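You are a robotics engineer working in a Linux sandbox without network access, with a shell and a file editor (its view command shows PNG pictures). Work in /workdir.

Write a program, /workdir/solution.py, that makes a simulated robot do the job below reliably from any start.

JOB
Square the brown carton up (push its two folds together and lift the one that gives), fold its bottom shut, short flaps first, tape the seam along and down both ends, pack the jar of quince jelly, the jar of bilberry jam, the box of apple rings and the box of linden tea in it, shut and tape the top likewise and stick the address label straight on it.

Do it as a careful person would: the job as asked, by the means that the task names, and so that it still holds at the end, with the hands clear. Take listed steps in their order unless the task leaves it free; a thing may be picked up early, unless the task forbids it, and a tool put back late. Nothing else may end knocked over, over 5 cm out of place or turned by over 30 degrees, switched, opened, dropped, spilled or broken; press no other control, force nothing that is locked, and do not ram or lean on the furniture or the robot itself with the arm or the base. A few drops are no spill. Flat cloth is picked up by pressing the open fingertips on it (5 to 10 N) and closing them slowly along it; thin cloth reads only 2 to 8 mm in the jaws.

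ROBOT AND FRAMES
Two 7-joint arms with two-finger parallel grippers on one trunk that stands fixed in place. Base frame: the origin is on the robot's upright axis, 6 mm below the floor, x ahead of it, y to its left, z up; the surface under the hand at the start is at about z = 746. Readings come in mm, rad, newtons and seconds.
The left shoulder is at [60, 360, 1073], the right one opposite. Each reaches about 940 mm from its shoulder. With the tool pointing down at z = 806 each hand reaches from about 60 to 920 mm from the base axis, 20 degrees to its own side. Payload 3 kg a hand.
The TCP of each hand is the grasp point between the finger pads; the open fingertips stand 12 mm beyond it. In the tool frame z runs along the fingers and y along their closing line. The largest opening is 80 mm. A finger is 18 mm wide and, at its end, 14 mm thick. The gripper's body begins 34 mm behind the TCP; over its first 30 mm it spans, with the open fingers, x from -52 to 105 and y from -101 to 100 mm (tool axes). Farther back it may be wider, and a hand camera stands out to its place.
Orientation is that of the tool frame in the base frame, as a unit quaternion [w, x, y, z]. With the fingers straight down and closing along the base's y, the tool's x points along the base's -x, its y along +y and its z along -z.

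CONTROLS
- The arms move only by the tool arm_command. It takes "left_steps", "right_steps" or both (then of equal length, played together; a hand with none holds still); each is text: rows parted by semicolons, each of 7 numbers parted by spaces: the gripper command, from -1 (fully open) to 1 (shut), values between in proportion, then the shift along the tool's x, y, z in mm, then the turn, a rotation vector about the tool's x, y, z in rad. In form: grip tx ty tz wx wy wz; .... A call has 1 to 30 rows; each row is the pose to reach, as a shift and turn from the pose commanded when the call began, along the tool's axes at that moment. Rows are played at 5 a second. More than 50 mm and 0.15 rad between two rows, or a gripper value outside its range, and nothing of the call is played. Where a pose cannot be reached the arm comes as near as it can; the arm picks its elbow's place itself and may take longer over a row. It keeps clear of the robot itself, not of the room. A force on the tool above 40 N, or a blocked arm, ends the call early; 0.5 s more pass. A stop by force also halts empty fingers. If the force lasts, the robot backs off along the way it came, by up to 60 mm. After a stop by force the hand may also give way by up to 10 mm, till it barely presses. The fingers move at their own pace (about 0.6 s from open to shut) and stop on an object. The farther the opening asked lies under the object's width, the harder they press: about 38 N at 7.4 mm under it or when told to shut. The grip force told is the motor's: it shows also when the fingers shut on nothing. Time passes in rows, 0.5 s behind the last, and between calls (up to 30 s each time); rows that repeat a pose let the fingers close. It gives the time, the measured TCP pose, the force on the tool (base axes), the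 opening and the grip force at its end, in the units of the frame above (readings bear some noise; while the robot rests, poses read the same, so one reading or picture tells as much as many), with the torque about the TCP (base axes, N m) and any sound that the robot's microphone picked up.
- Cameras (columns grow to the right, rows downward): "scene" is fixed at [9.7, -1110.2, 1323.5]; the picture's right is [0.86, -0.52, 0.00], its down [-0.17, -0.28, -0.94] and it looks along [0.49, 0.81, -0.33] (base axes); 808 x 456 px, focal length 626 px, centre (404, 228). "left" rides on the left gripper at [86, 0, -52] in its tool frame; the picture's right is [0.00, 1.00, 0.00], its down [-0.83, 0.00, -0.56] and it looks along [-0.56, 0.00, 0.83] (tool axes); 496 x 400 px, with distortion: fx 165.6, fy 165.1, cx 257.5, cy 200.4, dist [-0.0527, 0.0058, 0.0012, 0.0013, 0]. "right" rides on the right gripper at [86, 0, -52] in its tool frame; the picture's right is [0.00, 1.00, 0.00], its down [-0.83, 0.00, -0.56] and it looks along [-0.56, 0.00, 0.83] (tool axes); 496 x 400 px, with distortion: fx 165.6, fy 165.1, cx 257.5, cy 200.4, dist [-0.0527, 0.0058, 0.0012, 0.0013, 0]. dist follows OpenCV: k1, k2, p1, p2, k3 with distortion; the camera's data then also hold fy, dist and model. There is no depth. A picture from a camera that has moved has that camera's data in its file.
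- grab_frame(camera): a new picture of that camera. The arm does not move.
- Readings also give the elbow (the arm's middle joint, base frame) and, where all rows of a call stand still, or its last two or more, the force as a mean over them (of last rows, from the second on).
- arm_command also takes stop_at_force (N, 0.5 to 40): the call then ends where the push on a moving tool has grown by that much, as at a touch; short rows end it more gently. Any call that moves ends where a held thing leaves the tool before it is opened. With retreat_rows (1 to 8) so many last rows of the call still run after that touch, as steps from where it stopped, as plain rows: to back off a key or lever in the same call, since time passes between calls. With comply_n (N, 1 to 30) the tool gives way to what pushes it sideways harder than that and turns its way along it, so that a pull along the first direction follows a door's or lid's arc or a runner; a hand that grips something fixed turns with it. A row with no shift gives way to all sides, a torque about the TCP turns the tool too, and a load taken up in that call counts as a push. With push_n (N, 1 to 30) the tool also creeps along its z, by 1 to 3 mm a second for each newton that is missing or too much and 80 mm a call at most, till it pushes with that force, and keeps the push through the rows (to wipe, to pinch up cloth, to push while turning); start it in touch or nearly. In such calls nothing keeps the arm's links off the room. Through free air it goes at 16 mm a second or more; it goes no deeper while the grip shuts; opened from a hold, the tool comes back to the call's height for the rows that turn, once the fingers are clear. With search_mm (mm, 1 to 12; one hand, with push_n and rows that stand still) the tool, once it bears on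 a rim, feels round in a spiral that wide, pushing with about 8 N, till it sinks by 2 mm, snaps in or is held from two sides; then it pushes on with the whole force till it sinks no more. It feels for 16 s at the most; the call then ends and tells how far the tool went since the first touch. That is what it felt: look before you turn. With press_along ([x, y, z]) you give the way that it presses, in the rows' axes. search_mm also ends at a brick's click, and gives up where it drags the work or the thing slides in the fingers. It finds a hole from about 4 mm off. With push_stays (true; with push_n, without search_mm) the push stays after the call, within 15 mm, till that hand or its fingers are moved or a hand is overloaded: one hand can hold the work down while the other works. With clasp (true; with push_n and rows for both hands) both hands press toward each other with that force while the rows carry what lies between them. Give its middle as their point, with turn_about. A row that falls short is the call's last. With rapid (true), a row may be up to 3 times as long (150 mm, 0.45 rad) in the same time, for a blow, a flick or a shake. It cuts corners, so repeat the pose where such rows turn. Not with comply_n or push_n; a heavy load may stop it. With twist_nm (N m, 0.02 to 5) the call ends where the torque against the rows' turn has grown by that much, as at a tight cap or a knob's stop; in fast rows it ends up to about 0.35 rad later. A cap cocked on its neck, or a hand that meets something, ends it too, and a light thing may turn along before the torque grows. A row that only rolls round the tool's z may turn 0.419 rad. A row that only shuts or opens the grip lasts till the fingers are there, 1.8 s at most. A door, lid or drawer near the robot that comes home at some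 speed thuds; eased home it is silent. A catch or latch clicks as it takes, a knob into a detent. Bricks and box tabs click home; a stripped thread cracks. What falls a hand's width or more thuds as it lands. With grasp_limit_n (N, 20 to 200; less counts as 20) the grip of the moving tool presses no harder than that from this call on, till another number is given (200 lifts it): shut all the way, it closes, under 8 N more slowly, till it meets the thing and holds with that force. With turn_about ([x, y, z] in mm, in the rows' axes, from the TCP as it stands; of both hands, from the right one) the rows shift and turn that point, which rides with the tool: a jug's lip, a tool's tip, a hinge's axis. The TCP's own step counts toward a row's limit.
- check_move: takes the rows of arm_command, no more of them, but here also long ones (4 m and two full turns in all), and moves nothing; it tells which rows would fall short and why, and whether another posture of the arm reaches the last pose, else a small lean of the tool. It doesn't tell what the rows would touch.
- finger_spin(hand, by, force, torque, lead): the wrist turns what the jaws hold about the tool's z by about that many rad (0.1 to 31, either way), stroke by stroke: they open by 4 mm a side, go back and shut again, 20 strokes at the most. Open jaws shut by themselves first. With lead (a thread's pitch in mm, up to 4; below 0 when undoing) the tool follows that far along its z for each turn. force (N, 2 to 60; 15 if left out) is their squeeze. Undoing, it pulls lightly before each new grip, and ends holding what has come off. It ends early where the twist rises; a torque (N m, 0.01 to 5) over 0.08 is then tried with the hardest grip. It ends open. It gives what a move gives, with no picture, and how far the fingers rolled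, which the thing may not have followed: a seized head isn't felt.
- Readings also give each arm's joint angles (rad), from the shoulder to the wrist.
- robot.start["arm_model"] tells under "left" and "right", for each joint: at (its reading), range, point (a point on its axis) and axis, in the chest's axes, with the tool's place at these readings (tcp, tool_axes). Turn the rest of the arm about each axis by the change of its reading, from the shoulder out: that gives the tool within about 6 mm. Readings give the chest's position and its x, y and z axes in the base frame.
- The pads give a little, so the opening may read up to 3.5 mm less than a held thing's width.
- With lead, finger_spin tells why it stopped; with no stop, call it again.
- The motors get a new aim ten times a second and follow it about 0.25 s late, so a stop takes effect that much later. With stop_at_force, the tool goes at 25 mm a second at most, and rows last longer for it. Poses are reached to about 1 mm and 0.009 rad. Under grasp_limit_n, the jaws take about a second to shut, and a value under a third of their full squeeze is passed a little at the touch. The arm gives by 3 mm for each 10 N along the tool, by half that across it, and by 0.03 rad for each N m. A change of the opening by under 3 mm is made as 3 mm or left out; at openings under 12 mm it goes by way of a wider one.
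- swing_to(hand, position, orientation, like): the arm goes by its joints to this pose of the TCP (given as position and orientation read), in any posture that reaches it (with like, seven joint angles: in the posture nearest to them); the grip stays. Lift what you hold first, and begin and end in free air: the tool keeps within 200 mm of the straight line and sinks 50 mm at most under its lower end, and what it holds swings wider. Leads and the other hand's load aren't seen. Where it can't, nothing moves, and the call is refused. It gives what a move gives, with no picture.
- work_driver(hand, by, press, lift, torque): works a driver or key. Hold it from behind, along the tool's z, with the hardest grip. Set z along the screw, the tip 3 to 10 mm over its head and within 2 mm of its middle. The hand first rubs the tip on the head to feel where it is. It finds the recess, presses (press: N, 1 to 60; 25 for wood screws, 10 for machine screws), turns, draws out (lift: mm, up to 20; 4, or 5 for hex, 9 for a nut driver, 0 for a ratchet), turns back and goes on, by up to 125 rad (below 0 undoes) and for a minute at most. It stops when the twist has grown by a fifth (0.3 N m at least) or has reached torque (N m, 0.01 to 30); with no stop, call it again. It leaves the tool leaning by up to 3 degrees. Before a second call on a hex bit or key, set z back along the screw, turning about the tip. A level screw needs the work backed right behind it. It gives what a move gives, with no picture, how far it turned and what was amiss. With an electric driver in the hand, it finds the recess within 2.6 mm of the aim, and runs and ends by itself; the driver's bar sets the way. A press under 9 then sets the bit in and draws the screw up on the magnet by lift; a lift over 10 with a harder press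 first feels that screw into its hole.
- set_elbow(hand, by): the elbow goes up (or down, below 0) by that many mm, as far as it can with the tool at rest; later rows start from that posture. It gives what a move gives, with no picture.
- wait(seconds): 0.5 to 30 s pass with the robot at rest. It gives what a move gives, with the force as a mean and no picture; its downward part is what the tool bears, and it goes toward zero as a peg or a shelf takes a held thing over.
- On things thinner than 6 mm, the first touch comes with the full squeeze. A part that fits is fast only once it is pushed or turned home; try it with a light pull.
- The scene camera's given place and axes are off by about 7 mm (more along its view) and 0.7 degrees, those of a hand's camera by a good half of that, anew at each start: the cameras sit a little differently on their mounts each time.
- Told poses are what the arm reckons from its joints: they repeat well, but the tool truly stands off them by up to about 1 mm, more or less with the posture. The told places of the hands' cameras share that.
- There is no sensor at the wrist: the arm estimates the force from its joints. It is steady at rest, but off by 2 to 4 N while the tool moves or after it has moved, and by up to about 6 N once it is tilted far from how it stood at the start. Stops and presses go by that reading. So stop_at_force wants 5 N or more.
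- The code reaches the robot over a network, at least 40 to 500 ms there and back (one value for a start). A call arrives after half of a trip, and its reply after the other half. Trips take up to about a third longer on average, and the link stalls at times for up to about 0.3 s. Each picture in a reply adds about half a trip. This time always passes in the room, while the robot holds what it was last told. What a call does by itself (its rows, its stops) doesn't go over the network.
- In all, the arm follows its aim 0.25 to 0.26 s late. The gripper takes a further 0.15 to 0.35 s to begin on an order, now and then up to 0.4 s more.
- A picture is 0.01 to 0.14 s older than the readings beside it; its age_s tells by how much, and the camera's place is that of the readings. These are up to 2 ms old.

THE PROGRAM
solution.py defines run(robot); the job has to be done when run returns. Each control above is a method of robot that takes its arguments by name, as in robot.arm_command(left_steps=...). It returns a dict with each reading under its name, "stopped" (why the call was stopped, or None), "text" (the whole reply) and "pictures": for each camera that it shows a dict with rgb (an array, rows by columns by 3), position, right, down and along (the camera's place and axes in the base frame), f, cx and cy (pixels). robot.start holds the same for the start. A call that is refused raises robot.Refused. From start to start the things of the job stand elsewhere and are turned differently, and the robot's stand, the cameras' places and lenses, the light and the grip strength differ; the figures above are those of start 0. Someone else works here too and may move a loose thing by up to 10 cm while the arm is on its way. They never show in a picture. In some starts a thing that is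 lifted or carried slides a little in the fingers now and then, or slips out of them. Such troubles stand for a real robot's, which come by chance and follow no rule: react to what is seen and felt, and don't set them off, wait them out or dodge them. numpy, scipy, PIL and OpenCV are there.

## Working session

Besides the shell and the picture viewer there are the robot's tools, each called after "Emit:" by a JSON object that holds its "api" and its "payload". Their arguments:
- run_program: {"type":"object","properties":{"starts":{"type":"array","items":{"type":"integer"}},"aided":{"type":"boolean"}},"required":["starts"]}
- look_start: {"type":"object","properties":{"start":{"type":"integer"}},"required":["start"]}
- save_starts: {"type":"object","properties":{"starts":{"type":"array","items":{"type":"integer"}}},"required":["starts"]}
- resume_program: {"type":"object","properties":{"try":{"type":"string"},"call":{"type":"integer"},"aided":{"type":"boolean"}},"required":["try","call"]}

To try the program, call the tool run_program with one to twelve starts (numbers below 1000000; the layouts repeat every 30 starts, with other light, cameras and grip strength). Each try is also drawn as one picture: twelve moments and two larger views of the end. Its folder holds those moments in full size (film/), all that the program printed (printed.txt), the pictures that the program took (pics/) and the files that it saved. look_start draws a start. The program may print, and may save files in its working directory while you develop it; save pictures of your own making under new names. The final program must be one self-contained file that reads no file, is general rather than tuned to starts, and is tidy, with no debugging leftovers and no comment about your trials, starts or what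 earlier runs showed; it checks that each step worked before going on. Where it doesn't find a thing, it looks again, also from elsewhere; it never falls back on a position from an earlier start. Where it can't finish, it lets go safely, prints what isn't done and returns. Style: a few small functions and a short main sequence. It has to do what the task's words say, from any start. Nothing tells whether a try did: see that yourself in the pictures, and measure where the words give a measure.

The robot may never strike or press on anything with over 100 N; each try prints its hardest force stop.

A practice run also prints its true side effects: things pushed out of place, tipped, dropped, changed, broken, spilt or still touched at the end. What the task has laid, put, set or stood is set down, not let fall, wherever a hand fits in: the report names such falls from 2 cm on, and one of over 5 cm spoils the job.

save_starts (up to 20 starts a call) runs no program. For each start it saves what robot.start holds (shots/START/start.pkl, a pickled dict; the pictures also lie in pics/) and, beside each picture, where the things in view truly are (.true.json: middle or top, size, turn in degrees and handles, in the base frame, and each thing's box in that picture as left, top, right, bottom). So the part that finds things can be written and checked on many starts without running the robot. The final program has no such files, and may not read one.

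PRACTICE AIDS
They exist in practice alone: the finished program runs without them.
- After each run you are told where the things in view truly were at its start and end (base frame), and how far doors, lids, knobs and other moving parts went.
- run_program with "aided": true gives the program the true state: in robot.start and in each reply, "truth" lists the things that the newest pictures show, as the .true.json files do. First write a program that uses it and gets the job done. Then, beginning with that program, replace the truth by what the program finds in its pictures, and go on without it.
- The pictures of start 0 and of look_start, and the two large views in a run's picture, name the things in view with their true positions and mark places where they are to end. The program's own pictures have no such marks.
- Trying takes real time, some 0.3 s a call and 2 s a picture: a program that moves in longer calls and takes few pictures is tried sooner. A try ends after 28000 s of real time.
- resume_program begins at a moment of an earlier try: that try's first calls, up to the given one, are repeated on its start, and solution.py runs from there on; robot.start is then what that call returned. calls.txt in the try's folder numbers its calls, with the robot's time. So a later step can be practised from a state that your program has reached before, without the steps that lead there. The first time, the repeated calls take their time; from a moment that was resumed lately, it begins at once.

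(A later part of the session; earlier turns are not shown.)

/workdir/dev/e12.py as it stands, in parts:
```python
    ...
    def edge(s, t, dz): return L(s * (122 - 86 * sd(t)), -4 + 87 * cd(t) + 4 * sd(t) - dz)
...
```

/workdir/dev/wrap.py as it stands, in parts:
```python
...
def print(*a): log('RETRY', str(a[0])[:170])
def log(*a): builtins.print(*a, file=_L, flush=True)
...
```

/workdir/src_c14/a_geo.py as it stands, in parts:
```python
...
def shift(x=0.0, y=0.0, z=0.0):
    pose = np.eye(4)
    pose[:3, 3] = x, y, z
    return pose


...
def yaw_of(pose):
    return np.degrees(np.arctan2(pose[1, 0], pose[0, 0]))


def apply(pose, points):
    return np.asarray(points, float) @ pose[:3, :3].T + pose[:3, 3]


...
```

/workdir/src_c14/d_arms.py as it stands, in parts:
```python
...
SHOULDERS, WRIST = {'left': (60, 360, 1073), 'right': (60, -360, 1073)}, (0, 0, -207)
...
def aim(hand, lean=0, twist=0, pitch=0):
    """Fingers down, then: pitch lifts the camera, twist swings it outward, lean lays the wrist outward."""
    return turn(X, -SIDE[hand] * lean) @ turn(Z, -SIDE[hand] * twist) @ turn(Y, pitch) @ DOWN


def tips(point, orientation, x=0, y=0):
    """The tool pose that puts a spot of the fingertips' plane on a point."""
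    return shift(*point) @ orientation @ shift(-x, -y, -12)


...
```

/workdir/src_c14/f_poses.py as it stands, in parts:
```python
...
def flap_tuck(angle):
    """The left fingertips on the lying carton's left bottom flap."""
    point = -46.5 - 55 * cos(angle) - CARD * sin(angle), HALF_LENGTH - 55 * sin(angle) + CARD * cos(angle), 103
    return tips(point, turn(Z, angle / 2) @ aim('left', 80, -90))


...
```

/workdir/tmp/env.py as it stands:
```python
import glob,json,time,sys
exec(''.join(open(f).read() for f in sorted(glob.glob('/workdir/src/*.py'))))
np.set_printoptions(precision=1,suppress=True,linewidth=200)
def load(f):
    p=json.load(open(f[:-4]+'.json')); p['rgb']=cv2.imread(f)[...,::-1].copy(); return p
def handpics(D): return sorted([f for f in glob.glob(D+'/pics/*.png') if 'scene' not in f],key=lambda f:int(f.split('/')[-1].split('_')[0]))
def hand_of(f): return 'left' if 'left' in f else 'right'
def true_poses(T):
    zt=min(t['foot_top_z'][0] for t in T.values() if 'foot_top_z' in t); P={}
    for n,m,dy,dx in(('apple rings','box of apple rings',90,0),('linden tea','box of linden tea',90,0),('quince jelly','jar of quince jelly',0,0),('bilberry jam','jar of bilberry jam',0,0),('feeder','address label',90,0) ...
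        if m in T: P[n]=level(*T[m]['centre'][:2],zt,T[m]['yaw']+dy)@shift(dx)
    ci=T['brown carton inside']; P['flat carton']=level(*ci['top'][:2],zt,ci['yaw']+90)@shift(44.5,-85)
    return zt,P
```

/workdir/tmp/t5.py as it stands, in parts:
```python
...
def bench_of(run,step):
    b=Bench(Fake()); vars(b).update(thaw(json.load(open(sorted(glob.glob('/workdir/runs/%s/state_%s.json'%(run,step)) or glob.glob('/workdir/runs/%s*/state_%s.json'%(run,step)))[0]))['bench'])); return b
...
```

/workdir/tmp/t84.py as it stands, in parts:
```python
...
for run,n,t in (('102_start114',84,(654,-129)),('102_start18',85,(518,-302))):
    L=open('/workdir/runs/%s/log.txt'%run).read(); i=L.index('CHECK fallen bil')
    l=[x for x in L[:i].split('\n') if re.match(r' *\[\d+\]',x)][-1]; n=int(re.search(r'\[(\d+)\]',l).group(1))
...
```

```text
truly, at the start (base frame, mm): brown carton middle [484.0, 17.0, 745.0], turned -80.0 degrees; jar of quince jelly middle [456.0, 239.0, 774.0], turned -153.0 degrees; brown carton inside top [440.0, 9.0, 832.0], turned -80.0 degrees; jar of bilberry jam middle [343.0, -158.0, 774.0], turned 171.0 degrees; box of apple rings middle [577.0, -316.0, 763.0], turned 58.0 degrees; box of linden tea middle [507.0, 331.0, 761.0], turned -79.0 degrees; address label middle [676.0, 232.0, 818.0], turned -80.0 degrees; label feeder middle [702.0, 237.0, 781.0], turned -80.0 degrees; brown carton back top flap middle [605.0, -135.0, 755.0], turned to 0.0 degrees (shut 90.0, open 0.0); brown carton back wall middle [513.0, -151.0, 755.0], turned to 178.0 degrees (shut 90.0, open 0.0); brown carton right top flap middle [607.0, -170.0, 748.0], turned to -0.0 degrees (shut 90.0, open 0.0); brown carton right wall middle [519.0, -186.0, 748.0], turned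 to 2.0 degrees (shut 90.0, open 0.0); brown carton left top flap middle [566.0, 67.0, 752.0], turned to 0.0 degrees (shut 90.0, open 0.0); brown carton back bottom flap middle [420.0, -167.0, 755.0], turned to 0.0 degrees (shut 90.0, open 0.0); brown carton left wall middle [478.0, 51.0, 752.0], turned to 2.0 degrees (shut 90.0, open 0.0); brown carton right bottom flap middle [430.0, -201.0, 748.0], turned to -0.0 degrees (shut 90.0, open 0.0)
truly, at the end (base frame, mm): brown carton middle [488.0, 78.0, 796.0], turned 0.0 degrees; address label middle [489.0, 34.0, 848.0], turned -90.0 degrees; brown carton back top flap middle [496.0, -52.0, 846.0], turned to 90.0 degrees (shut 90.0, open 0.0); brown carton back wall middle [496.0, -95.0, 796.0], turned to 92.3 degrees (shut 90.0, open 0.0); brown carton front top flap middle [489.0, 35.0, 846.0], turned to 90.0 degrees (shut 90.0, open 0.0); brown carton left top flap middle [413.0, -7.0, 843.0], turned to 89.8 degrees (shut 90.0, open 0.0); brown carton right top flap middle [571.0, -10.0, 843.0], turned to 89.8 degrees (shut 90.0, open 0.0); blue tape gun middle [486.0, -518.0, 772.0], turned 4.0 degrees; label feeder middle [701.0, 237.0, 781.0], turned -80.0 degrees; brown carton left wall middle [370.0, -9.0, 796.0], turned to 87.7 degrees (shut 90.0, open 0.0); brown carton right wall middle [614.0, -8.0, 796.0], turned to 87.7 degrees (shut 90.0, open 0.0); leaflet middle [839.0, -259.0, 876.0], turned -81.0 degrees
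truly, parts that move: brown carton back top flap turns from 90 (shut) to 0 (open) degrees: 0 at the start, -0.1 to 90.3 on the way, 90 at the end; brown carton back wall turns from 90 (shut) to 0 (open) degrees: 178 at the start, 85 to 178 on the way, 92.3 at the end; brown carton right top flap turns from 90 (shut) to 0 (open) degrees: -0 at the start, -0 to 93.2 on the way, 89.8 at the end; brown carton right wall turns from 90 (shut) to 0 (open) degrees: 2 at the start, 2 to 95 on the way, 87.7 at the end; brown carton left top flap turns from 90 (shut) to 0 (open) degrees: 0 at the start, 0 to 92.8 on the way, 89.8 at the end; brown carton back bottom flap turns from 90 (shut) to 0 (open) degrees: 0 at the start, -1.5 to 90.3 on the way, 90 at the end; brown carton left wall turns from 90 (shut) to 0 (open) degrees: 2 at the start, 2 to 95 on the way, 87.7 at the end; brown carton right bottom flap turns from 90 (shut) to 0 (open) degrees: -0 at the start, -0 to 93.6 on the way, 89.7 at the end
The carton is packed, taped and labelled.

start 133: the program ran to its end; ended at 1259 s after 611 calls; force stops 0; side effects: none; picture: runs/107_start133/film.png
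truly, at the start (base frame, mm): brown carton middle [606.0, -83.0, 735.0], turned -110.0 degrees; jar of quince jelly middle [479.0, 197.0, 764.0], turned -160.0 degrees; brown carton inside top [564.0, -68.0, 822.0], turned -110.0 degrees; jar of bilberry jam middle [368.0, -206.0, 764.0], turned 82.0 degrees; box of apple rings middle [437.0, -399.0, 753.0], turned 92.0 degrees; box of linden tea middle [599.0, 168.0, 751.0], turned 153.0 degrees; address label middle [742.0, 166.0, 808.0], turned -72.0 degrees; brown carton back top flap middle [635.0, -275.0, 745.0], turned to 0.0 degrees (shut 90.0, open 0.0); brown carton back wall middle [547.0, -243.0, 745.0], turned to 178.0 degrees (shut 90.0, open 0.0); leaflet middle [840.0, -210.0, 866.0], turned -112.0 degrees; label feeder middle [767.0, 174.0, 771.0], turned -72.0 degrees; brown carton back bottom flap middle [459.0, -210.0, 745.0], turned to 0.0 degrees (shut 90.0, open 0.0); brown carton front top flap middle [694.0, -116.0, 735.0], turned to 0.0 degrees (shut 90.0, open 0.0); brown carton left top flap middle [703.0, -81.0, 742.0], turned to 0.0 degrees (shut 90.0, open 0.0); brown carton left bottom flap middle [534.0, -19.0, 742.0], turned to 0.0 degrees (shut 90.0, open 0.0); brown carton left wall middle [618.0, -50.0, 742.0], turned to 2.0 degrees (shut 90.0, open 0.0)
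truly, at the end (base frame, mm): brown carton middle [509.0, 78.0, 785.0], turned 0.0 degrees; address label middle [509.0, 33.0, 838.0], turned -90.0 degrees; brown carton back top flap middle [516.0, -52.0, 836.0], turned to 89.9 degrees (shut 90.0, open 0.0); brown carton back wall middle [516.0, -95.0, 786.0], turned to 92.3 degrees (shut 90.0, open 0.0); brown carton front top flap middle [509.0, 35.0, 836.0], turned to 90.0 degrees (shut 90.0, open 0.0); brown carton left top flap middle [434.0, -8.0, 832.0], turned to 89.7 degrees (shut 90.0, open 0.0); brown carton right top flap middle [591.0, -10.0, 832.0], turned to 89.7 degrees (shut 90.0, open 0.0); brown carton left wall middle [390.0, -9.0, 786.0], turned to 87.7 degrees (shut 90.0, open 0.0); blue tape gun middle [554.0, -574.0, 762.0], turned 7.0 degrees; brown carton right wall middle [634.0, -8.0, 786.0], turned to 87.7 degrees (shut 90.0, open 0.0); label feeder middle [767.0, 174.0, 771.0], turned -72.0 degrees; leaflet middle [840.0, -210.0, 866.0], turned -112.0 degrees
truly, parts that move: brown carton back top flap turns from 90 (shut) to 0 (open) degrees: 0 at the start, 0 to 90.3 on the way, 89.9 at the end; brown carton back wall turns from 90 (shut) to 0 (open) degrees: 178 at the start, 85.4 to 178 on the way, 92.3 at the end; brown carton back bottom flap turns from 90 (shut) to 0 (open) degrees: 0 at the start, -1.5 to 90.3 on the way, 90 at the end; brown carton front top flap turns from 90 (shut) to 0 (open) degrees: 0 at the start, -0.5 to 90.3 on the way, 90 at the end; brown carton left top flap turns from 90 (shut) to 0 (open) degrees: 0 at the start, 0 to 91 on the way, 89.7 at the end; brown carton left bottom flap turns from 90 (shut) to 0 (open) degrees: 0 at the start, 0 to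 90 on the way, 89.7 at the end; brown carton left wall turns from 90 (shut) to 0 (open) degrees: 2 at the start, 2 to 94.6 on the way, 87.7 at the end; brown carton front bottom flap turns from 90 (shut) to 0 (open) degrees: 0 at the start, -2.5 to 90.3 on the way, 90 at the end
The carton is packed, taped and labelled.

start 134: the program ran to its end; ended at 1345 s after 599 calls; force stops 1, the hardest at 41 N; side effects: none; picture: runs/107_start134/film.png
truly, at the start (base frame, mm): brown carton middle [433.0, 77.0, 747.0], turned -91.0 degrees; jar of quince jelly middle [694.0, 50.0, 776.0], turned -164.0 degrees; brown carton inside top [389.0, 78.0, 834.0], turned -91.0 degrees; jar of bilberry jam middle [546.0, -272.0, 776.0], turned 86.0 degrees; box of apple rings middle [349.0, -289.0, 765.0], turned 153.0 degrees; box of linden tea middle [582.0, 356.0, 763.0], turned 70.0 degrees; address label middle [747.0, 255.0, 820.0], turned -60.0 degrees; brown carton left top flap middle [524.0, 110.0, 754.0], turned to 0.0 degrees (shut 90.0, open 0.0); label feeder middle [770.0, 268.0, 783.0], turned -60.0 degrees; brown carton left wall middle [434.0, 112.0, 754.0], turned to 2.0 degrees (shut 90.0, open 0.0); brown carton front top flap middle [527.0, 75.0, 747.0], turned to 0.0 degrees (shut 90.0, open 0.0); brown carton right top flap middle [519.0, -130.0, 750.0], turned to -0.0 degrees (shut 90.0, open 0.0); brown carton back top flap middle [523.0, -95.0, 757.0], turned to 0.0 degrees (shut 90.0, open 0.0); brown carton left bottom flap middle [344.0, 114.0, 754.0], turned to 0.0 degrees (shut 90.0, open 0.0); brown carton right wall middle [429.0, -128.0, 750.0], turned to 2.0 degrees (shut 90.0, open 0.0); brown carton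 back wall middle [429.0, -93.0, 757.0], turned to 178.0 degrees (shut 90.0, open 0.0)
truly, at the end (base frame, mm): brown carton middle [508.0, 88.0, 798.0], turned 0.0 degrees; address label middle [512.0, 40.0, 850.0], turned -89.0 degrees; brown carton front top flap middle [508.0, 45.0, 848.0], turned to 90.0 degrees (shut 90.0, open 0.0); brown carton back top flap middle [514.0, -42.0, 848.0], turned to 90.0 degrees (shut 90.0, open 0.0); brown carton back wall middle [514.0, -86.0, 798.0], turned to 92.3 degrees (shut 90.0, open 0.0); blue tape gun middle [517.0, -459.0, 774.0], turned -14.0 degrees; brown carton left top flap middle [432.0, 3.0, 845.0], turned to 89.7 degrees (shut 90.0, open 0.0); brown carton right top flap middle [590.0, -1.0, 845.0], turned to 89.7 degrees (shut 90.0, open 0.0); brown carton left wall middle [389.0, 2.0, 798.0], turned to 87.7 degrees (shut 90.0, open 0.0); brown carton back bottom flap middle [514.0, -42.0, 747.0], turned to 90.0 degrees (shut 90.0, open 0.0); label feeder middle [770.0, 268.0, 783.0], turned -60.0 degrees; brown carton right wall middle [633.0, 0.0, 798.0], turned to 87.7 degrees (shut 90.0, open 0.0)
truly, parts that move: brown carton left top flap turns from 90 (shut) to 0 (open) degrees: 0 at the start, 0 to 92.7 on the way, 89.7 at the end; brown carton left wall turns from 90 (shut) to 0 (open) degrees: 2 at the start, 2 to 94.9 on the way, 87.7 at the end; brown carton front top flap turns from 90 (shut) to 0 (open) degrees: 0 at the start, -0.5 to 90.3 on the way, 90 at the end; brown carton right top flap turns from 90 (shut) to 0 (open) degrees: -0 at the start, -0 to 93.5 on the way, 89.7 at the end; brown carton back top flap turns from 90 (shut) to 0 (open) degrees: 0 at the start, 0 to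 90.3 on the way, 90 at the end; brown carton left bottom flap turns from 90 (shut) to 0 (open) degrees: 0 at the start, 0 to 90 on the way, 89.7 at the end; brown carton right wall turns from 90 (shut) to 0 (open) degrees: 2 at the start, 2 to 94.9 on the way, 87.7 at the end; brown carton back wall turns from 90 (shut) to 0 (open) degrees: 178 at the start, 85.1 to 178 on the way, 92.3 at the end
square_up: stopped in row 2 (right hand): the force on the tool passed its limit at 41 N (the readings are from after the stop); the commanded pose is now the measured one
The carton is packed, taped and labelled.

start 135: the program ran to its end; ended at 1283 s after 627 calls; force stops 1, the hardest at 40 N; side effects: none; picture: runs/107_start135/film.png
truly, at the start (base frame, mm): brown carton middle [612.0, 16.0, 749.0], turned -91.0 degrees; jar of quince jelly middle [807.0, 4.0, 778.0], turned 26.0 degrees; brown carton inside top [567.0, 17.0, 835.0], turned -91.0 degrees; jar of bilberry jam middle [778.0, -317.0, 778.0], turned 4.0 degrees; box of apple rings middle [537.0, -330.0, 767.0], turned 19.0 degrees; box of linden tea middle [574.0, 313.0, 765.0], turned 155.0 degrees; address label middle [746.0, 316.0, 822.0], turned -105.0 degrees; brown carton right wall middle [608.0, -189.0, 752.0], turned to 2.0 degrees (shut 90.0, open 0.0); brown carton back wall middle [608.0, -154.0, 758.0], turned to 178.0 degrees (shut 90.0, open 0.0); brown carton right bottom flap middle [518.0, -187.0, 752.0], turned to -0.0 degrees (shut 90.0, open 0.0); brown carton back bottom flap middle [515.0, -152.0, 758.0], turned to 0.0 degrees (shut 90.0, open 0.0); brown carton right top flap middle [698.0, -191.0, 752.0], turned to -0.0 degrees (shut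 90.0, open 0.0); brown carton back top flap middle [702.0, -156.0, 758.0], turned to 0.0 degrees (shut 90.0, open 0.0); brown carton left bottom flap middle [523.0, 53.0, 755.0], turned to 0.0 degrees (shut 90.0, open 0.0); blue tape gun middle [673.0, -475.0, 776.0], turned 16.0 degrees; brown carton left wall middle [613.0, 51.0, 755.0], turned to 2.0 degrees (shut 90.0, open 0.0)
truly, at the end (base frame, mm): brown carton middle [580.0, 78.0, 799.0], turned 0.0 degrees; address label middle [578.0, 33.0, 852.0], turned -90.0 degrees; brown carton back top flap middle [586.0, -53.0, 850.0], turned to 90.0 degrees (shut 90.0, open 0.0); brown carton back wall middle [585.0, -96.0, 799.0], turned to 92.3 degrees (shut 90.0, open 0.0); brown carton front top flap middle [580.0, 35.0, 850.0], turned to 90.0 degrees (shut 90.0, open 0.0); brown carton left top flap middle [504.0, -7.0, 846.0], turned to 89.7 degrees (shut 90.0, open 0.0); brown carton left wall middle [461.0, -8.0, 799.0], turned to 87.7 degrees (shut 90.0, open 0.0); brown carton right top flap middle [661.0, -11.0, 846.0], turned to 89.7 degrees (shut 90.0, open 0.0); blue tape gun middle [677.0, -473.0, 776.0], turned 17.0 degrees; brown carton back bottom flap middle [586.0, -53.0, 749.0], turned to 90.0 degrees (shut 90.0, open 0.0); label feeder middle [771.0, 309.0, 784.0], turned -105.0 degrees; brown carton front bottom flap middle [580.0, 35.0, 749.0], turned to 90.0 degrees (shut 90.0, open 0.0)
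truly, parts that move: brown carton right wall turns from 90 (shut) to 0 (open) degrees: 2 at the start, 2 to 94.4 on the way, 87.7 at the end; brown carton back wall turns from 90 (shut) to 0 (open) degrees: 178 at the start, 85.6 to 178 on the way, 92.3 at the end; brown carton right bottom flap turns from 90 (shut) to 0 (open) degrees: -0 at the start, -0 to 93.1 on the way, 89.7 at the end; brown carton back bottom flap turns from 90 (shut) to 0 (open) degrees: 0 at the start, -1.5 to 90.3 on the way, 90 at the end; brown carton right top flap turns from 90 (shut) to 0 (open) degrees: -0 at the start, -0 to 94 on the way, 89.7 at the end; brown carton back top flap turns from 90 (shut) to 0 (open) degrees: 0 at the start, -0.2 to 90.3 on the way, 90 at the end; brown carton left bottom flap turns from 90 (shut) to 0 (open) degrees: 0 at the start, 0 to 90 on the way, 89.7 at the end; brown carton left wall turns from 90 (shut) to 0 (open) degrees: 2 at the start, 2 to 94.4 on the way, 87.7 at the end
The carton is packed, taped and labelled.

start 136: the program ran to its end; ended at 396 s after 244 calls; force stops 0; side effects: none; picture: runs/107_start136/film.png
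truly, at the start (base frame, mm): brown carton middle [610.0, 17.0, 750.0], turned -69.0 degrees; jar of quince jelly middle [649.0, 253.0, 779.0], turned 54.0 degrees; brown carton inside top [568.0, 1.0, 836.0], turned -69.0 degrees; jar of bilberry jam middle [835.0, -336.0, 779.0], turned -18.0 degrees; box of apple rings middle [695.0, -337.0, 768.0], turned -63.0 degrees; box of linden tea middle [543.0, 240.0, 766.0], turned 170.0 degrees; address label middle [785.0, 201.0, 823.0], turned -107.0 degrees; brown carton back bottom flap middle [582.0, -175.0, 759.0], turned to 0.0 degrees (shut 90.0, open 0.0); label feeder middle [810.0, 193.0, 785.0], turned -107.0 degrees; brown carton right bottom flap middle [598.0, -207.0, 753.0], turned to -0.0 degrees (shut 90.0, open 0.0); brown carton left top flap middle [681.0, 81.0, 756.0], turned to 0.0 degrees (shut 90.0, open 0.0); brown carton back wall middle [670.0, -142.0, 759.0], turned to 178.0 degrees (shut 90.0, open 0.0); brown carton left wall middle [597.0, 50.0, 756.0], turned to 2.0 degrees (shut 90.0, open 0.0); brown carton right wall middle [682.0, -175.0, 753.0], turned to 2.0 degrees (shut 90.0, open 0.0); brown carton front top flap middle [698.0, 50.0, 750.0], turned to 0.0 degrees (shut 90.0, open 0.0); brown carton front bottom flap middle [522.0, -16.0, 750.0], turned to 0.0 degrees (shut 90.0, open 0.0)
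truly, at the end (base frame, mm): brown carton middle [627.0, 24.0, 751.0], turned -79.0 degrees; jar of quince jelly middle [738.0, 379.0, 779.0], turned 54.0 degrees; brown carton inside top [586.0, 16.0, 839.0], turned -79.0 degrees; jar of bilberry jam middle [602.0, -440.0, 779.0], turned -18.0 degrees; box of apple rings middle [600.0, -658.0, 768.0], turned -153.0 degrees; box of linden tea middle [500.0, 461.0, 766.0], turned 169.0 degrees; address label middle [785.0, 201.0, 823.0], turned -107.0 degrees; brown carton right bottom flap middle [569.0, -128.0, 839.0], turned to -0.2 degrees (shut 90.0, open 0.0); brown carton back bottom flap middle [547.0, -24.0, 925.0], turned to -0.5 degrees (shut 90.0, open 0.0); brown carton left bottom flap middle [531.0, 90.0, 836.0], turned to 31.6 degrees (shut 90.0, open 0.0); brown carton left wall middle [609.0, 129.0, 837.0], turned to 79.3 degrees (shut 90.0, open 0.0); brown carton right wall middle [657.0, -110.0, 836.0], turned to 79.3 degrees (shut 90.0, open 0.0); brown carton left top flap middle [697.0, 145.0, 834.0], turned to 1.4 degrees (shut 90.0, open 0.0); brown carton back wall middle [639.0, -6.0, 922.0], turned to 100.7 degrees (shut 90.0, open 0.0); brown carton back top flap middle [731.0, 13.0, 919.0], turned to 0.1 degrees (shut 90.0, open 0.0); brown carton right top flap middle [745.0, -92.0, 833.0], turned to -0.0 degrees (shut 90.0, open 0.0)
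truly, parts that move: brown carton back bottom flap turns from 90 (shut) to 0 (open) degrees: 0 at the start, -1.2 to 0.1 on the way, -0.5 at the end; brown carton right bottom flap turns from 90 (shut) to 0 (open) degrees: -0 at the start, -0.2 to -0 on the way, -0.2 at the end; brown carton left top flap turns from 90 (shut) to 0 (open) degrees: 0 at the start, 0 to 1.4 on the way, 1.4 at the end; brown carton back wall turns from 90 (shut) to 0 (open) degrees: 178 at the start, 86.9 to 178 on the way, 100.7 at the end; brown carton left wall turns from 90 (shut) to 0 (open) degrees: 2 at the start, 2 to 93.1 on the way, 79.3 at the end; brown carton right wall turns from 90 (shut) to 0 (open) degrees: 2 at the start, 2 to 93.1 on the way, 79.3 at the end; brown carton front top flap turns from 90 (shut) to 0 (open) degrees: 0 at the start, 0 to 0 on the way, 0 at the end; brown carton front bottom flap turns from 90 (shut) to 0 (open) degrees: 0 at the start, -4.2 to 0.2 on the way, -4.2 at the end
square_up: stopped in row 7 (left hand): the arm was blocked (forearm on something outside); the commanded pose is now the measured one
square_up: the carton is not to be seen
square_up: the carton is not to be seen
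Not done: square up, stand up, fold bottom, tape bottom, turn over, pack, fold top, tape top, stick label, press label

start 137: the program ran to its end; ended at 1492 s after 641 calls; force stops 0; side effects: none; picture: runs/107_start137/film.png
truly, at the start (base frame, mm): jar of quince jelly middle [442.0, 380.0, 762.0], turned 6.0 degrees; brown carton inside top [428.0, 164.0, 820.0], turned -90.0 degrees; jar of bilberry jam middle [525.0, -184.0, 762.0], turned 118.0 degrees; box of apple rings middle [432.0, -187.0, 751.0], turned -88.0 degrees; box of linden tea middle [397.0, 471.0, 749.0], turned -126.0 degrees; address label middle [628.0, 380.0, 806.0], turned -58.0 degrees; brown carton back top flap middle [567.0, -5.0, 743.0], turned to 0.0 degrees (shut 90.0, open 0.0); leaflet middle [896.0, -10.0, 864.0], turned -89.0 degrees; brown carton left bottom flap middle [382.0, 199.0, 740.0], turned to 0.0 degrees (shut 90.0, open 0.0); brown carton back wall middle [473.0, -6.0, 743.0], turned to 178.0 degrees (shut 90.0, open 0.0); brown carton left wall middle [472.0, 199.0, 740.0], turned to 2.0 degrees (shut 90.0, open 0.0); brown carton front bottom flap middle [378.0, 163.0, 733.0], turned to 0.0 degrees (shut 90.0, open 0.0); brown carton front top flap middle [566.0, 164.0, 733.0], turned to 0.0 degrees (shut 90.0, open 0.0); label feeder middle [650.0, 394.0, 769.0], turned -58.0 degrees; brown carton left top flap middle [562.0, 200.0, 740.0], turned to 0.0 degrees (shut 90.0, open 0.0); brown carton back bottom flap middle [379.0, -7.0, 743.0], turned to 0.0 degrees (shut 90.0, open 0.0)
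truly, at the end (base frame, mm): brown carton middle [491.0, 88.0, 784.0], turned -1.0 degrees; address label middle [496.0, 44.0, 836.0], turned -90.0 degrees; brown carton front top flap middle [491.0, 45.0, 834.0], turned to 90.0 degrees (shut 90.0, open 0.0); brown carton back top flap middle [496.0, -42.0, 834.0], turned to 89.9 degrees (shut 90.0, open 0.0); blue tape gun middle [602.0, -354.0, 760.0], turned 21.0 degrees; brown carton back wall middle [496.0, -85.0, 784.0], turned to 92.3 degrees (shut 90.0, open 0.0); label feeder middle [650.0, 394.0, 769.0], turned -57.0 degrees; brown carton left top flap middle [415.0, 4.0, 831.0], turned to 89.7 degrees (shut 90.0, open 0.0); brown carton right top flap middle [572.0, -1.0, 831.0], turned to 89.7 degrees (shut 90.0, open 0.0); brown carton left wall middle [372.0, 3.0, 784.0], turned to 87.7 degrees (shut 90.0, open 0.0); brown carton back bottom flap middle [496.0, -42.0, 733.0], turned to 90.0 degrees (shut 90.0, open 0.0); brown carton right wall middle [615.0, 0.0, 784.0], turned to 87.7 degrees (shut 90.0, open 0.0)
truly, parts that move: brown carton back top flap turns from 90 (shut) to 0 (open) degrees: 0 at the start, -0.2 to 90.3 on the way, 89.9 at the end; brown carton left bottom flap turns from 90 (shut) to 0 (open) degrees: 0 at the start, 0 to 90 on the way, 89.7 at the end; brown carton back wall turns from 90 (shut) to 0 (open) degrees: 178 at the start, 85.5 to 178 on the way, 92.3 at the end; brown carton left wall turns from 90 (shut) to 0 (open) degrees: 2 at the start, 2 to 94.5 on the way, 87.7 at the end; brown carton front bottom flap turns from 90 (shut) to 0 (open) degrees: 0 at the start, -2.4 to 90.3 on the way, 90 at the end; brown carton front top flap turns from 90 (shut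) to 0 (open) degrees: 0 at the start, 0 to 90.3 on the way, 90 at the end; brown carton left top flap turns from 90 (shut) to 0 (open) degrees: 0 at the start, -0.1 to 92.7 on the way, 89.7 at the end; brown carton back bottom flap turns from 90 (shut) to 0 (open) degrees: 0 at the start, -1.5 to 90.3 on the way, 90 at the end
The carton is packed, taped and labelled.

start 139: the program ran to its end; ended at 1440 s after 617 calls; force stops 0; side effects: none; picture: runs/107_start139/film.png
truly, at the start (base frame, mm): brown carton middle [485.0, 62.0, 737.0], turned -88.0 degrees; jar of quince jelly middle [327.0, 259.0, 766.0], turned 126.0 degrees; brown carton inside top [440.0, 61.0, 823.0], turned -88.0 degrees; jar of bilberry jam middle [518.0, -306.0, 766.0], turned -172.0 degrees; box of apple rings middle [599.0, -288.0, 755.0], turned 12.0 degrees; box of linden tea middle [373.0, 360.0, 753.0], turned -141.0 degrees; address label middle [614.0, 296.0, 810.0], turned -88.0 degrees; label feeder middle [639.0, 297.0, 772.0], turned -88.0 degrees; brown carton right top flap middle [580.0, -140.0, 740.0], turned to -0.0 degrees (shut 90.0, open 0.0); brown carton back top flap middle [583.0, -105.0, 746.0], turned to 0.0 degrees (shut 90.0, open 0.0); brown carton left top flap middle [574.0, 100.0, 744.0], turned to 0.0 degrees (shut 90.0, open 0.0); leaflet middle [877.0, -62.0, 868.0], turned -88.0 degrees; brown carton left wall middle [484.0, 97.0, 744.0], turned to 2.0 degrees (shut 90.0, open 0.0); brown carton right wall middle [490.0, -143.0, 740.0], turned to 2.0 degrees (shut 90.0, open 0.0); brown carton back wall middle [490.0, -108.0, 746.0], turned to 178.0 degrees (shut 90.0, open 0.0); brown carton front top flap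 middle [579.0, 65.0, 737.0], turned to 0.0 degrees (shut 90.0, open 0.0)
truly, at the end (base frame, mm): brown carton middle [468.0, 39.0, 787.0], turned 0.0 degrees; address label middle [472.0, -8.0, 840.0], turned -89.0 degrees; brown carton back top flap middle [475.0, -91.0, 838.0], turned to 89.6 degrees (shut 90.0, open 0.0); brown carton back wall middle [475.0, -134.0, 787.0], turned to 92.3 degrees (shut 90.0, open 0.0); label feeder middle [639.0, 297.0, 772.0], turned -88.0 degrees; brown carton right top flap middle [550.0, -49.0, 834.0], turned to 89.7 degrees (shut 90.0, open 0.0); brown carton left top flap middle [393.0, -46.0, 834.0], turned to 89.7 degrees (shut 90.0, open 0.0); blue tape gun middle [542.0, -435.0, 764.0], turned 6.0 degrees; brown carton front top flap middle [468.0, -4.0, 838.0], turned to 89.8 degrees (shut 90.0, open 0.0); brown carton back bottom flap middle [475.0, -91.0, 737.0], turned to 90.0 degrees (shut 90.0, open 0.0); brown carton left wall middle [350.0, -48.0, 787.0], turned to 87.7 degrees (shut 90.0, open 0.0); brown carton right wall middle [594.0, -48.0, 787.0], turned to 87.7 degrees (shut 90.0, open 0.0); brown carton front bottom flap middle [468.0, -4.0, 737.0], turned to 90.0 degrees (shut 90.0, open 0.0)
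truly, parts that move: brown carton right top flap turns from 90 (shut) to 0 (open) degrees: -0 at the start, -0 to 93.2 on the way, 89.7 at the end; brown carton back top flap turns from 90 (shut) to 0 (open) degrees: 0 at the start, -1.7 to 90.3 on the way, 89.6 at the end; brown carton left top flap turns from 90 (shut) to 0 (open) degrees: 0 at the start, 0 to 92.8 on the way, 89.7 at the end; brown carton left wall turns from 90 (shut) to 0 (open) degrees: 2 at the start, 2 to 94.7 on the way, 87.7 at the end; brown carton right wall turns from 90 (shut) to 0 (open) degrees: 2 at the start, 2 to 94.7 on the way, 87.7 at the end; brown carton back wall turns from 90 (shut) to 0 (open) degrees: 178 at the start, 85.3 to 178 on the way, 92.3 at the end; brown carton front top flap turns from 90 (shut) to 0 (open) degrees: 0 at the start, -0.7 to 90.3 on the way, 89.8 at the end; brown carton right bottom flap turns from 90 (shut) to 0 (open) degrees: -0 at the start, -0.2 to 91.9 on the way, 89.7 at the end
The carton is packed, taped and labelled.

start 141: the program ran to its end; ended at 1268 s after 613 calls; force stops 0; side effects: none; picture: runs/107_start141/film.png
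truly, at the start (base frame, mm): brown carton middle [518.0, 54.0, 740.0], turned -95.0 degrees; jar of quince jelly middle [436.0, 308.0, 769.0], turned 138.0 degrees; brown carton inside top [474.0, 58.0, 826.0], turned -95.0 degrees; jar of bilberry jam middle [519.0, -285.0, 769.0], turned -165.0 degrees; box of apple rings middle [379.0, -296.0, 758.0], turned -99.0 degrees; box of linden tea middle [500.0, 223.0, 756.0], turned -88.0 degrees; address label middle [672.0, 272.0, 813.0], turned -95.0 degrees; label feeder middle [698.0, 270.0, 775.0], turned -95.0 degrees; brown carton back top flap middle [598.0, -123.0, 750.0], turned to 0.0 degrees (shut 90.0, open 0.0); brown carton right top flap middle [591.0, -158.0, 743.0], turned to -0.0 degrees (shut 90.0, open 0.0); brown carton back wall middle [504.0, -115.0, 750.0], turned to 178.0 degrees (shut 90.0, open 0.0); brown carton right wall middle [501.0, -151.0, 743.0], turned to 2.0 degrees (shut 90.0, open 0.0); leaflet middle [894.0, -113.0, 871.0], turned -95.0 degrees; brown carton right bottom flap middle [412.0, -143.0, 743.0], turned to -0.0 degrees (shut 90.0, open 0.0); brown carton back bottom flap middle [411.0, -108.0, 750.0], turned to 0.0 degrees (shut 90.0, open 0.0); blue tape gun middle [510.0, -445.0, 767.0], turned 0.0 degrees
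truly, at the end (base frame, mm): brown carton middle [480.0, 88.0, 790.0], turned 0.0 degrees; address label middle [480.0, 44.0, 843.0], turned -89.0 degrees; brown carton front top flap middle [481.0, 45.0, 841.0], turned to 90.0 degrees (shut 90.0, open 0.0); brown carton back top flap middle [488.0, -42.0, 841.0], turned to 89.9 degrees (shut 90.0, open 0.0); blue tape gun middle [516.0, -444.0, 767.0], turned 1.0 degrees; brown carton back wall middle [488.0, -85.0, 790.0], turned to 92.3 degrees (shut 90.0, open 0.0); label feeder middle [698.0, 270.0, 775.0], turned -95.0 degrees; brown carton left top flap middle [405.0, 2.0, 837.0], turned to 89.7 degrees (shut 90.0, open 0.0); brown carton right top flap middle [563.0, 0.0, 837.0], turned to 89.7 degrees (shut 90.0, open 0.0); brown carton back bottom flap middle [488.0, -42.0, 740.0], turned to 90.0 degrees (shut 90.0, open 0.0); brown carton left wall middle [362.0, 0.0, 790.0], turned to 87.7 degrees (shut 90.0, open 0.0); brown carton right wall middle [606.0, 2.0, 790.0], turned to 87.7 degrees (shut 90.0, open 0.0)
truly, parts that move: brown carton back top flap turns from 90 (shut) to 0 (open) degrees: 0 at the start, -0.3 to 90.3 on the way, 89.9 at the end; brown carton right top flap turns from 90 (shut) to 0 (open) degrees: -0 at the start, -0 to 93.7 on the way, 89.7 at the end; brown carton back wall turns from 90 (shut) to 0 (open) degrees: 178 at the start, 86.6 to 178 on the way, 92.3 at the end; brown carton right wall turns from 90 (shut) to 0 (open) degrees: 2 at the start, 2 to 93.4 on the way, 87.7 at the end; brown carton right bottom flap turns from 90 (shut) to 0 (open) degrees: -0 at the start, -0 to 92 on the way, 89.7 at the end; brown carton back bottom flap turns from 90 (shut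) to 0 (open) degrees: 0 at the start, -1.5 to 90.3 on the way, 90 at the end; brown carton left top flap turns from 90 (shut) to 0 (open) degrees: 0 at the start, -0.1 to 91.4 on the way, 89.7 at the end; brown carton left wall turns from 90 (shut) to 0 (open) degrees: 2 at the start, 2 to 93.5 on the way, 87.7 at the end
The carton is packed, taped and labelled.

start 142: the program ran to its end; ended at 1277 s after 621 calls; force stops 0; side effects: none; picture: runs/107_start142/film.png
truly, at the start (base frame, mm): brown carton middle [530.0, 43.0, 746.0], turned -93.0 degrees; jar of quince jelly middle [423.0, 295.0, 775.0], turned 111.0 degrees; brown carton inside top [486.0, 45.0, 833.0], turned -93.0 degrees; jar of bilberry jam middle [535.0, -298.0, 775.0], turned -96.0 degrees; box of apple rings middle [392.0, -293.0, 764.0], turned -108.0 degrees; box of linden tea middle [551.0, 348.0, 762.0], turned -110.0 degrees; address label middle [705.0, 192.0, 819.0], turned -64.0 degrees; label feeder middle [728.0, 204.0, 782.0], turned -64.0 degrees; brown carton back wall middle [520.0, -127.0, 756.0], turned to 178.0 degrees (shut 90.0, open 0.0); brown carton back top flap middle [614.0, -132.0, 756.0], turned to 0.0 degrees (shut 90.0, open 0.0); brown carton back bottom flap middle [426.0, -121.0, 756.0], turned to 0.0 degrees (shut 90.0, open 0.0); brown carton left top flap middle [622.0, 72.0, 753.0], turned to 0.0 degrees (shut 90.0, open 0.0); brown carton left wall middle [532.0, 78.0, 753.0], turned to 2.0 degrees (shut 90.0, open 0.0); brown carton front top flap middle [624.0, 37.0, 746.0], turned to 0.0 degrees (shut 90.0, open 0.0); brown carton front bottom flap middle [436.0, 48.0, 746.0], turned to 0.0 degrees (shut 90.0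, open 0.0); leaflet middle [842.0, -126.0, 877.0], turned -103.0 degrees
truly, at the end (base frame, mm): brown carton middle [500.0, 88.0, 796.0], turned 0.0 degrees; address label middle [505.0, 43.0, 849.0], turned -90.0 degrees; brown carton front top flap middle [500.0, 45.0, 847.0], turned to 90.0 degrees (shut 90.0, open 0.0); brown carton back top flap middle [506.0, -42.0, 847.0], turned to 89.9 degrees (shut 90.0, open 0.0); brown carton back wall middle [506.0, -86.0, 797.0], turned to 92.3 degrees (shut 90.0, open 0.0); brown carton left top flap middle [424.0, 3.0, 843.0], turned to 89.7 degrees (shut 90.0, open 0.0); blue tape gun middle [615.0, -447.0, 773.0], turned -5.0 degrees; brown carton right top flap middle [582.0, -1.0, 843.0], turned to 89.7 degrees (shut 90.0, open 0.0); label feeder middle [728.0, 204.0, 782.0], turned -64.0 degrees; brown carton left wall middle [381.0, 1.0, 797.0], turned to 87.7 degrees (shut 90.0, open 0.0); brown carton right wall middle [625.0, 1.0, 797.0], turned to 87.7 degrees (shut 90.0, open 0.0)
truly, parts that move: brown carton back wall turns from 90 (shut) to 0 (open) degrees: 178 at the start, 85.3 to 178 on the way, 92.3 at the end; brown carton back top flap turns from 90 (shut) to 0 (open) degrees: 0 at the start, 0 to 90.3 on the way, 89.9 at the end; brown carton back bottom flap turns from 90 (shut) to 0 (open) degrees: 0 at the start, -1.5 to 90.3 on the way, 90 at the end; brown carton left top flap turns from 90 (shut) to 0 (open) degrees: 0 at the start, 0 to 91.5 on the way, 89.7 at the end; brown carton left wall turns from 90 (shut) to 0 (open) degrees: 2 at the start, 2 to 94.7 on the way, 87.7 at the end; brown carton front top flap turns from 90 (shut) to 0 (open) degrees: 0 at the start,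 0 to 90.3 on the way, 90 at the end; brown carton front bottom flap turns from 90 (shut) to 0 (open) degrees: 0 at the start, -2.1 to 90.3 on the way, 90 at the end; brown carton left bottom flap turns from 90 (shut) to 0 (open) degrees: 0 at the start, 0 to 90 on the way, 89.7 at the end
The carton is packed, taped and labelled.
```

```bash
cd /workdir && cp solution.py tmp/solution_107.py; for s in 134 135 136; do echo == $s; grep -n -i -B3 -A1 "stopped" runs/107_start$s/calls.txt | cut -c1-170 | head -12; done; head -3 runs/107_start136/calls.txt | cut -c1-200; ls runs/107_start136/film; cat runs/107_start136/printed.txt | cut -c1-200
```

```text
== 134
== 135
== 136
1 0.1 s grab_frame
2 0.2 s grab_frame
3 1.7 s arm_command
00_0s.png
01_48s.png
02_75s.png
03_93s.png
04_109s.png
05_130s.png
06_164s.png
07_195s.png
08_232s.png
09_279s.png
10_348s.png
11_396s.png
square_up: stopped in row 7 (left hand): the arm was blocked (forearm on something outside); the commanded pose is now the measured one
square_up: the carton is not to be seen
square_up: the carton is not to be seen
Not done: square up, stand up, fold bottom, tape bottom, turn over, pack, fold top, tape top, stick label, press label
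```

View /workdir/runs/107_start136/film.png

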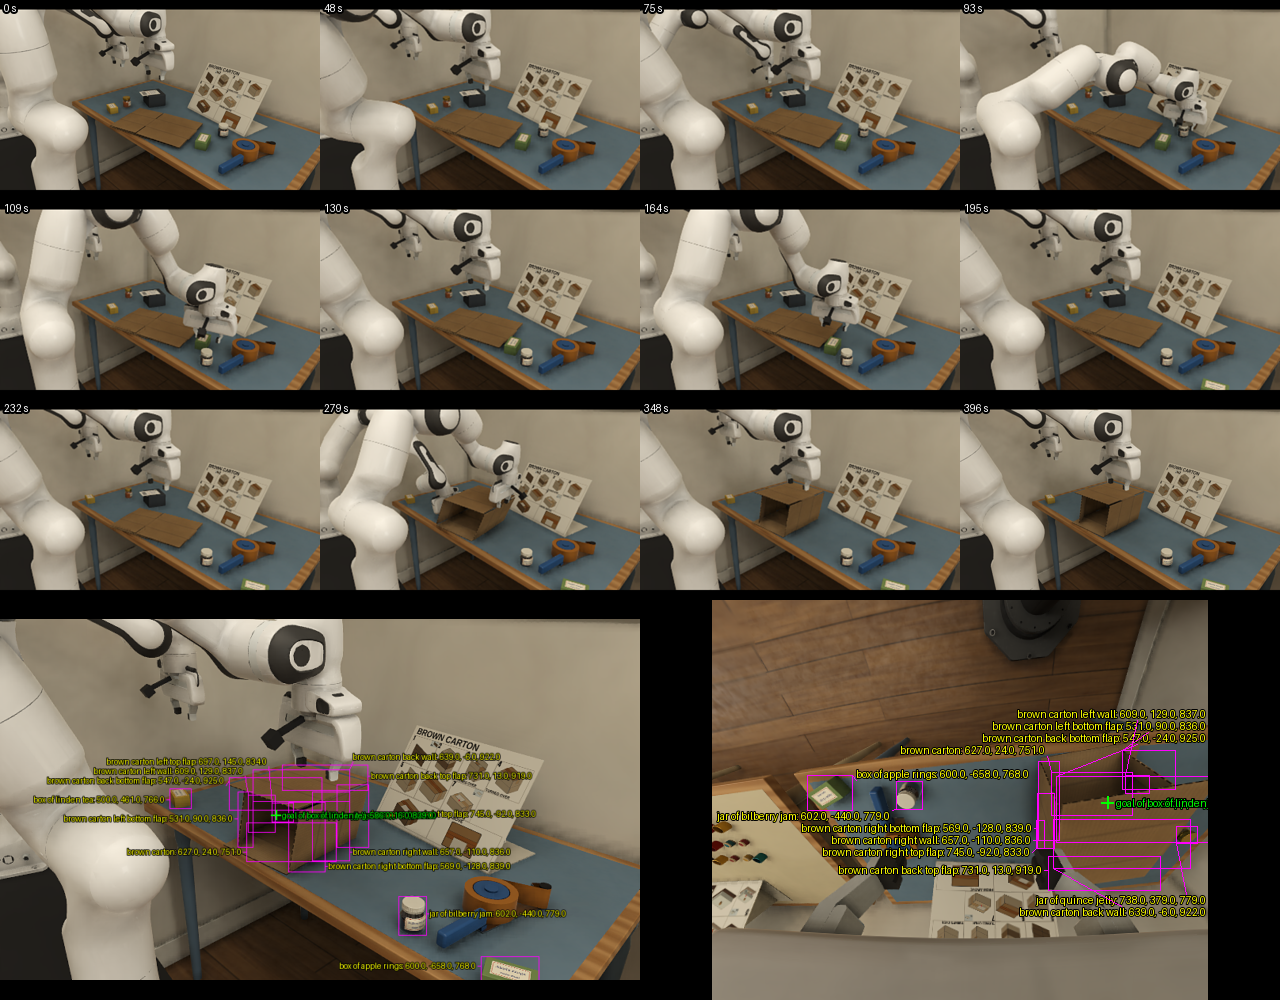

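```bash
cd /workdir && for r in 101_start16 086_start46; do grep "^squaring" runs/$r/log.txt | cut -c1-60; awk '/===== square_up/,/===== stand_up/' runs/$r/log.txt | grep "square_up" | tail -7 | cut -c1-250; done; grep -h "leant\|blocked" runs/09*/log.txt runs/10[0-6]*/log.txt | sed 's/^\[[0-9]*\] [0-9]*s //' | awk '{print $1}' | sed 's/:.*//' | sort | uniq -c; grep -l "square_up.*\(leant\|blocked\)" runs/0[6-9]*/log.txt runs/1*/log.txt
```

```text
squaring(630.0,-20.0,12.0) room 27 folding(600.0,50.0,0.0) r
[149] 276s attempt>square_up>_dropping:1759 L(603,109,755) e(0,5,0) F(-5,9,2) g50 R(695,-311,780) e(2,-6,2) F(3,-12,0) g50 
[151] 286s attempt>square_up>_dropping:1759 L(600,117,764) e(-0,1,-0) F(-2,2,-4) g50 R(658,-141,926) e(1,-0,4) F(1,-4,8) g50 
[152] 288s attempt>square_up>_dropping:1759 L(597,131,766) e(-0,0,-0) F(1,-2,-4) g50 
[153] 294s attempt>square_up>_dropping:1759 L(496,126,875) e(-0,0,-0) F(0,-3,-4) g0 E(265,487,1293) 
[155] 300s attempt>square_up>_dropping:1759 L(546,41,845) e(-2,0,-1) F(-2,-0,-6) g0 
[156] 304s attempt>square_up>_dropping:1759 L(493,141,846) e(-0,0,0) F(-1,-3,-2) g0 E(278,487,1280) 
[157] 307s attempt>square_up>_dropping:1759 R(665,-179,965) e(-0,0,0) F(-1,0,2) g50 E(278,487,1280) 
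squaring(630.0,-20.0,12.0) room 26 folding(600.0,50.0,0.0) r
[121] 237s attempt>square_up:1125 L(604,108,755) e(-0,5,0) F(-3,11,1) g50 R(693,-312,780) e(1,-6,1) F(2,-10,-2) g50 
[123] 247s attempt>square_up:1128 L(602,116,765) e(-0,1,1) F(-3,2,-5) g50 R(657,-142,926) e(1,-1,4) F(1,-4,5) g50 
[124] 249s attempt>square_up:1130 L(599,130,766) e(0,-0,-0) F(-0,-2,-4) g50 
[125] 255s attempt>square_up:1132 L(498,126,874) e(-0,-0,-0) F(0,0,-5) g0 E(266,483,1294) 
[127] 261s attempt>square_up:1136 L(548,41,844) e(-1,1,-1) F(-4,2,-8) g0 
[128] 265s attempt>square_up:1137 L(495,141,845) e(-0,-0,0) F(-1,0,-6) g0 E(280,473,1286) 
[129] 268s attempt>square_up:1138 R(664,-181,965) e(-0,-0,0) F(1,1,-1) g50 E(280,473,1286) 
runs/067_start26/log.txt
```

```bash
cd /workdir/tmp && grep -h "square_up.*\(leant\|blocked\)\|^squaring" ../runs/067_start26/log.txt | cut -c1-260; cat > t86.py <<'E'
from t5 import *
D={}
for f in sorted(glob.glob('/workdir/runs/0[6-9]*/state_square_up.json')+glob.glob('/workdir/runs/10*/state_square_up.json')):
    run=f.split('/')[-2]
    if '===== stand_up' in open('/workdir/runs/%s/log.txt'%run).read(): D[int(run.split('start')[1])%30]=run
D[99]='067_start26'
for k,run in sorted(D.items()):
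    b=bench_of(run,'square_up'); F=b.table.faces; f=F[F[:,1].argmax()]
    L=open('/workdir/runs/%s/log.txt'%run).read(); L=L[L.index('===== square_up'):].split('===== stand_up')[0]
    E=[eval(e) for e in re.findall(r' E(\([^)]*\))',L)]
    s=b.spots['squaring']; w=max(f[:3]@apply(s@p,WRIST)+f[3] for p in (shift(y=40)@flap_tuck(-10),tips((-50,190,220),aim('left',70))))
    print(k,run[:3],s[:2,3],round(yaw_of(s)),'tab%d edge@270 %d'%(-np.degrees(np.arcsin(f[0])),-(f[3]+270*f[0])/f[1]),'wrist %d'%w,'elbow',max([(int(f[:3]@e+f[3]),e) for e in E],default=''))
E
python3 t86.py
```

```text
squaring(455.0,-5.0,24.0) room 26 folding(440.0,-60.0,0.0) room 15 taping(513.4,62.8,97.0) room 23
RETRY square_up stopped in row 3 (left hand): the arm was blocked (forearm on something outside); the commanded pose is now the measured one
RETRY square_up stopped in row 2 (left hand): the arm was blocked (forearm on something outside); the commanded pose is now the measured one
0 102 [540.  -5.] 9 tab0 edge@270 540 wrist -161 elbow 
1 106 [465.  -5.] 3 tab-5 edge@270 545 wrist -146 elbow 
2 106 [465.  -5.] 0 tab-2 edge@270 561 wrist -163 elbow 
3 106 [525.  40.] 6 tab-5 edge@270 670 wrist -225 elbow 
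4 106 [435.  55.] 0 tab2 edge@270 553 wrist -107 elbow 
5 106 [525.  55.] 0 tab1 edge@270 659 wrist -213 elbow 
6 106 [525.  55.] 0 tab-4 edge@270 628 wrist -162 elbow 
7 106 [495.  85.] 0 tab-1 edge@270 673 wrist -187 elbow 
8 106 [510.  55.] 3 tab-5 edge@270 577 wrist -113 elbow 
9 094 [495.  55.] 3 tab-3 edge@270 582 wrist -124 elbow 
10 094 [525.  25.] 3 tab-4 edge@270 505 wrist -71 elbow 
11 094 [480.  55.] -3 tab-4 edge@270 630 wrist -164 elbow 
12 075 [495.  25.] 3 tab-7 edge@270 561 wrist -124 elbow 
13 081 [525.  40.] 3 tab-6 edge@270 506 wrist -51 elbow 
14 094 [525.  55.] 0 tab-5 edge@270 625 wrist -154 elbow 
15 101 [570.  40.] 0 tab5 edge@270 529 wrist -115 elbow 
16 101 [630. -20.] 12 tab6 edge@270 473 wrist -140 elbow (14, (265, 487, 1293))
17 091 [480.  55.] -6 tab3 edge@270 680 wrist -237 elbow 
18 106 [450. -35.] -3 tab4 edge@270 534 wrist -183 elbow 
19 082 [450.  -5.] -6 tab1 edge@270 576 wrist -188 elbow 
20 106 [450.  55.] 3 tab4 edge@270 624 wrist -184 elbow 
21 086 [480.  55.] 0 tab-4 edge@270 601 wrist -138 elbow 
22 082 [495.  40.] 3 tab-4 edge@270 598 wrist -153 elbow 
23 102 [435.  40.] 0 tab0 edge@270 606 wrist -168 elbow 
24 106 [435.  10.] 0 tab-1 edge@270 615 wrist -206 elbow 
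25 086 [525.  40.] 6 tab-2 edge@270 587 wrist -152 elbow 
26 102 [450. -50.] -3 tab2 edge@270 530 wrist -187 elbow 
27 094 [555.  25.] 0 tab-3 edge@270 571 wrist -134 elbow 
28 106 [435.  10.] 0 tab-4 edge@270 596 wrist -181 elbow 
29 094 [540.  40.] 0 tab-4 edge@270 648 wrist -193 elbow 
99 067 [455.  -5.] 24 tab2 edge@270 530 wrist -193 elbow (50, (36, 572, 1320))
```

```bash
cd /workdir && grep -B4 -A8 -m1 set_elbow runs/107_start136/calls.txt | tr '\n' ';'; echo; grep -B22 -m1 set_elbow runs/107_start134/calls.txt | head -3; awk '$2>150 && $2<330' runs/107_start134/calls.txt | awk '{printf "%s:%s%s ",$1,$2,substr($4,1,1)}'; ls runs/107_start134/film
```

```text
155 278.9 s arm_command;156 282.0 s arm_command;157 283.4 s arm_command;158 289.6 s arm_command;159 291.7 s set_elbow;160 295.8 s arm_command;161 297.6 s arm_command;162 299.4 s arm_command;163 301.0 s arm_command;164 302.6 s arm_command;165 304.2 s arm_command;166 310.9 s arm_command;167 312.8 s swing_to;
83 171.3 s grab_frame
84 173.7 s arm_command
85 176.1 s arm_command
71:151.3a 72:153.1a 73:157.9a 74:158.9s 75:159.9s 76:161.7a 77:162.7s 78:163.6s 79:163.9g 80:164.3g 81:170.6a 82:170.8g 83:171.3g 84:173.7a 85:176.1a 86:177.2a 87:178.4a 88:181.8a 89:183.1a 90:188.1a 91:189.1s 92:190.1s 93:190.4g 94:190.8g 95:196.2a 96:196.5g 97:197.0g 98:199.2a 99:202.5a 100:207.5a 101:214.3a 102:217.7a 103:219.3a 104:225.7a 105:226.7s 106:230.9a 107:235.3a 108:238.3a 109:243.4a 110:244.8s 111:246.0s 112:246.3g 113:246.7g 114:248.8a 115:249.8s 116:250.7s 117:251.0g 118:251.5g 119:254.3a 120:254.6g 121:255.1g 122:261.0a 123:264.8a 124:269.4a 125:273.3a 126:275.3a 127:280.7a 128:281.9s 129:282.9s 130:283.2g 131:283.6g 132:285.6a 133:286.6s 134:287.6s 135:287.9g 136:288.3g 137:291.1a 138:291.4g 139:291.9g 140:294.7a 141:296.0s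 142:298.6a 143:300.2a 144:304.9a 145:308.3a 146:311.3a 147:312.7s 148:313.8s 149:314.1g 150:314.6g 151:319.6a 152:321.0a 153:325.6a 154:327.3a 155:329.9a 00_0s.png
01_68s.png
02_115s.png
03_171s.png
04_243s.png
05_344s.png
06_427s.png
07_593s.png
08_816s.png
09_1008s.png
10_1183s.png
11_1345s.png
```

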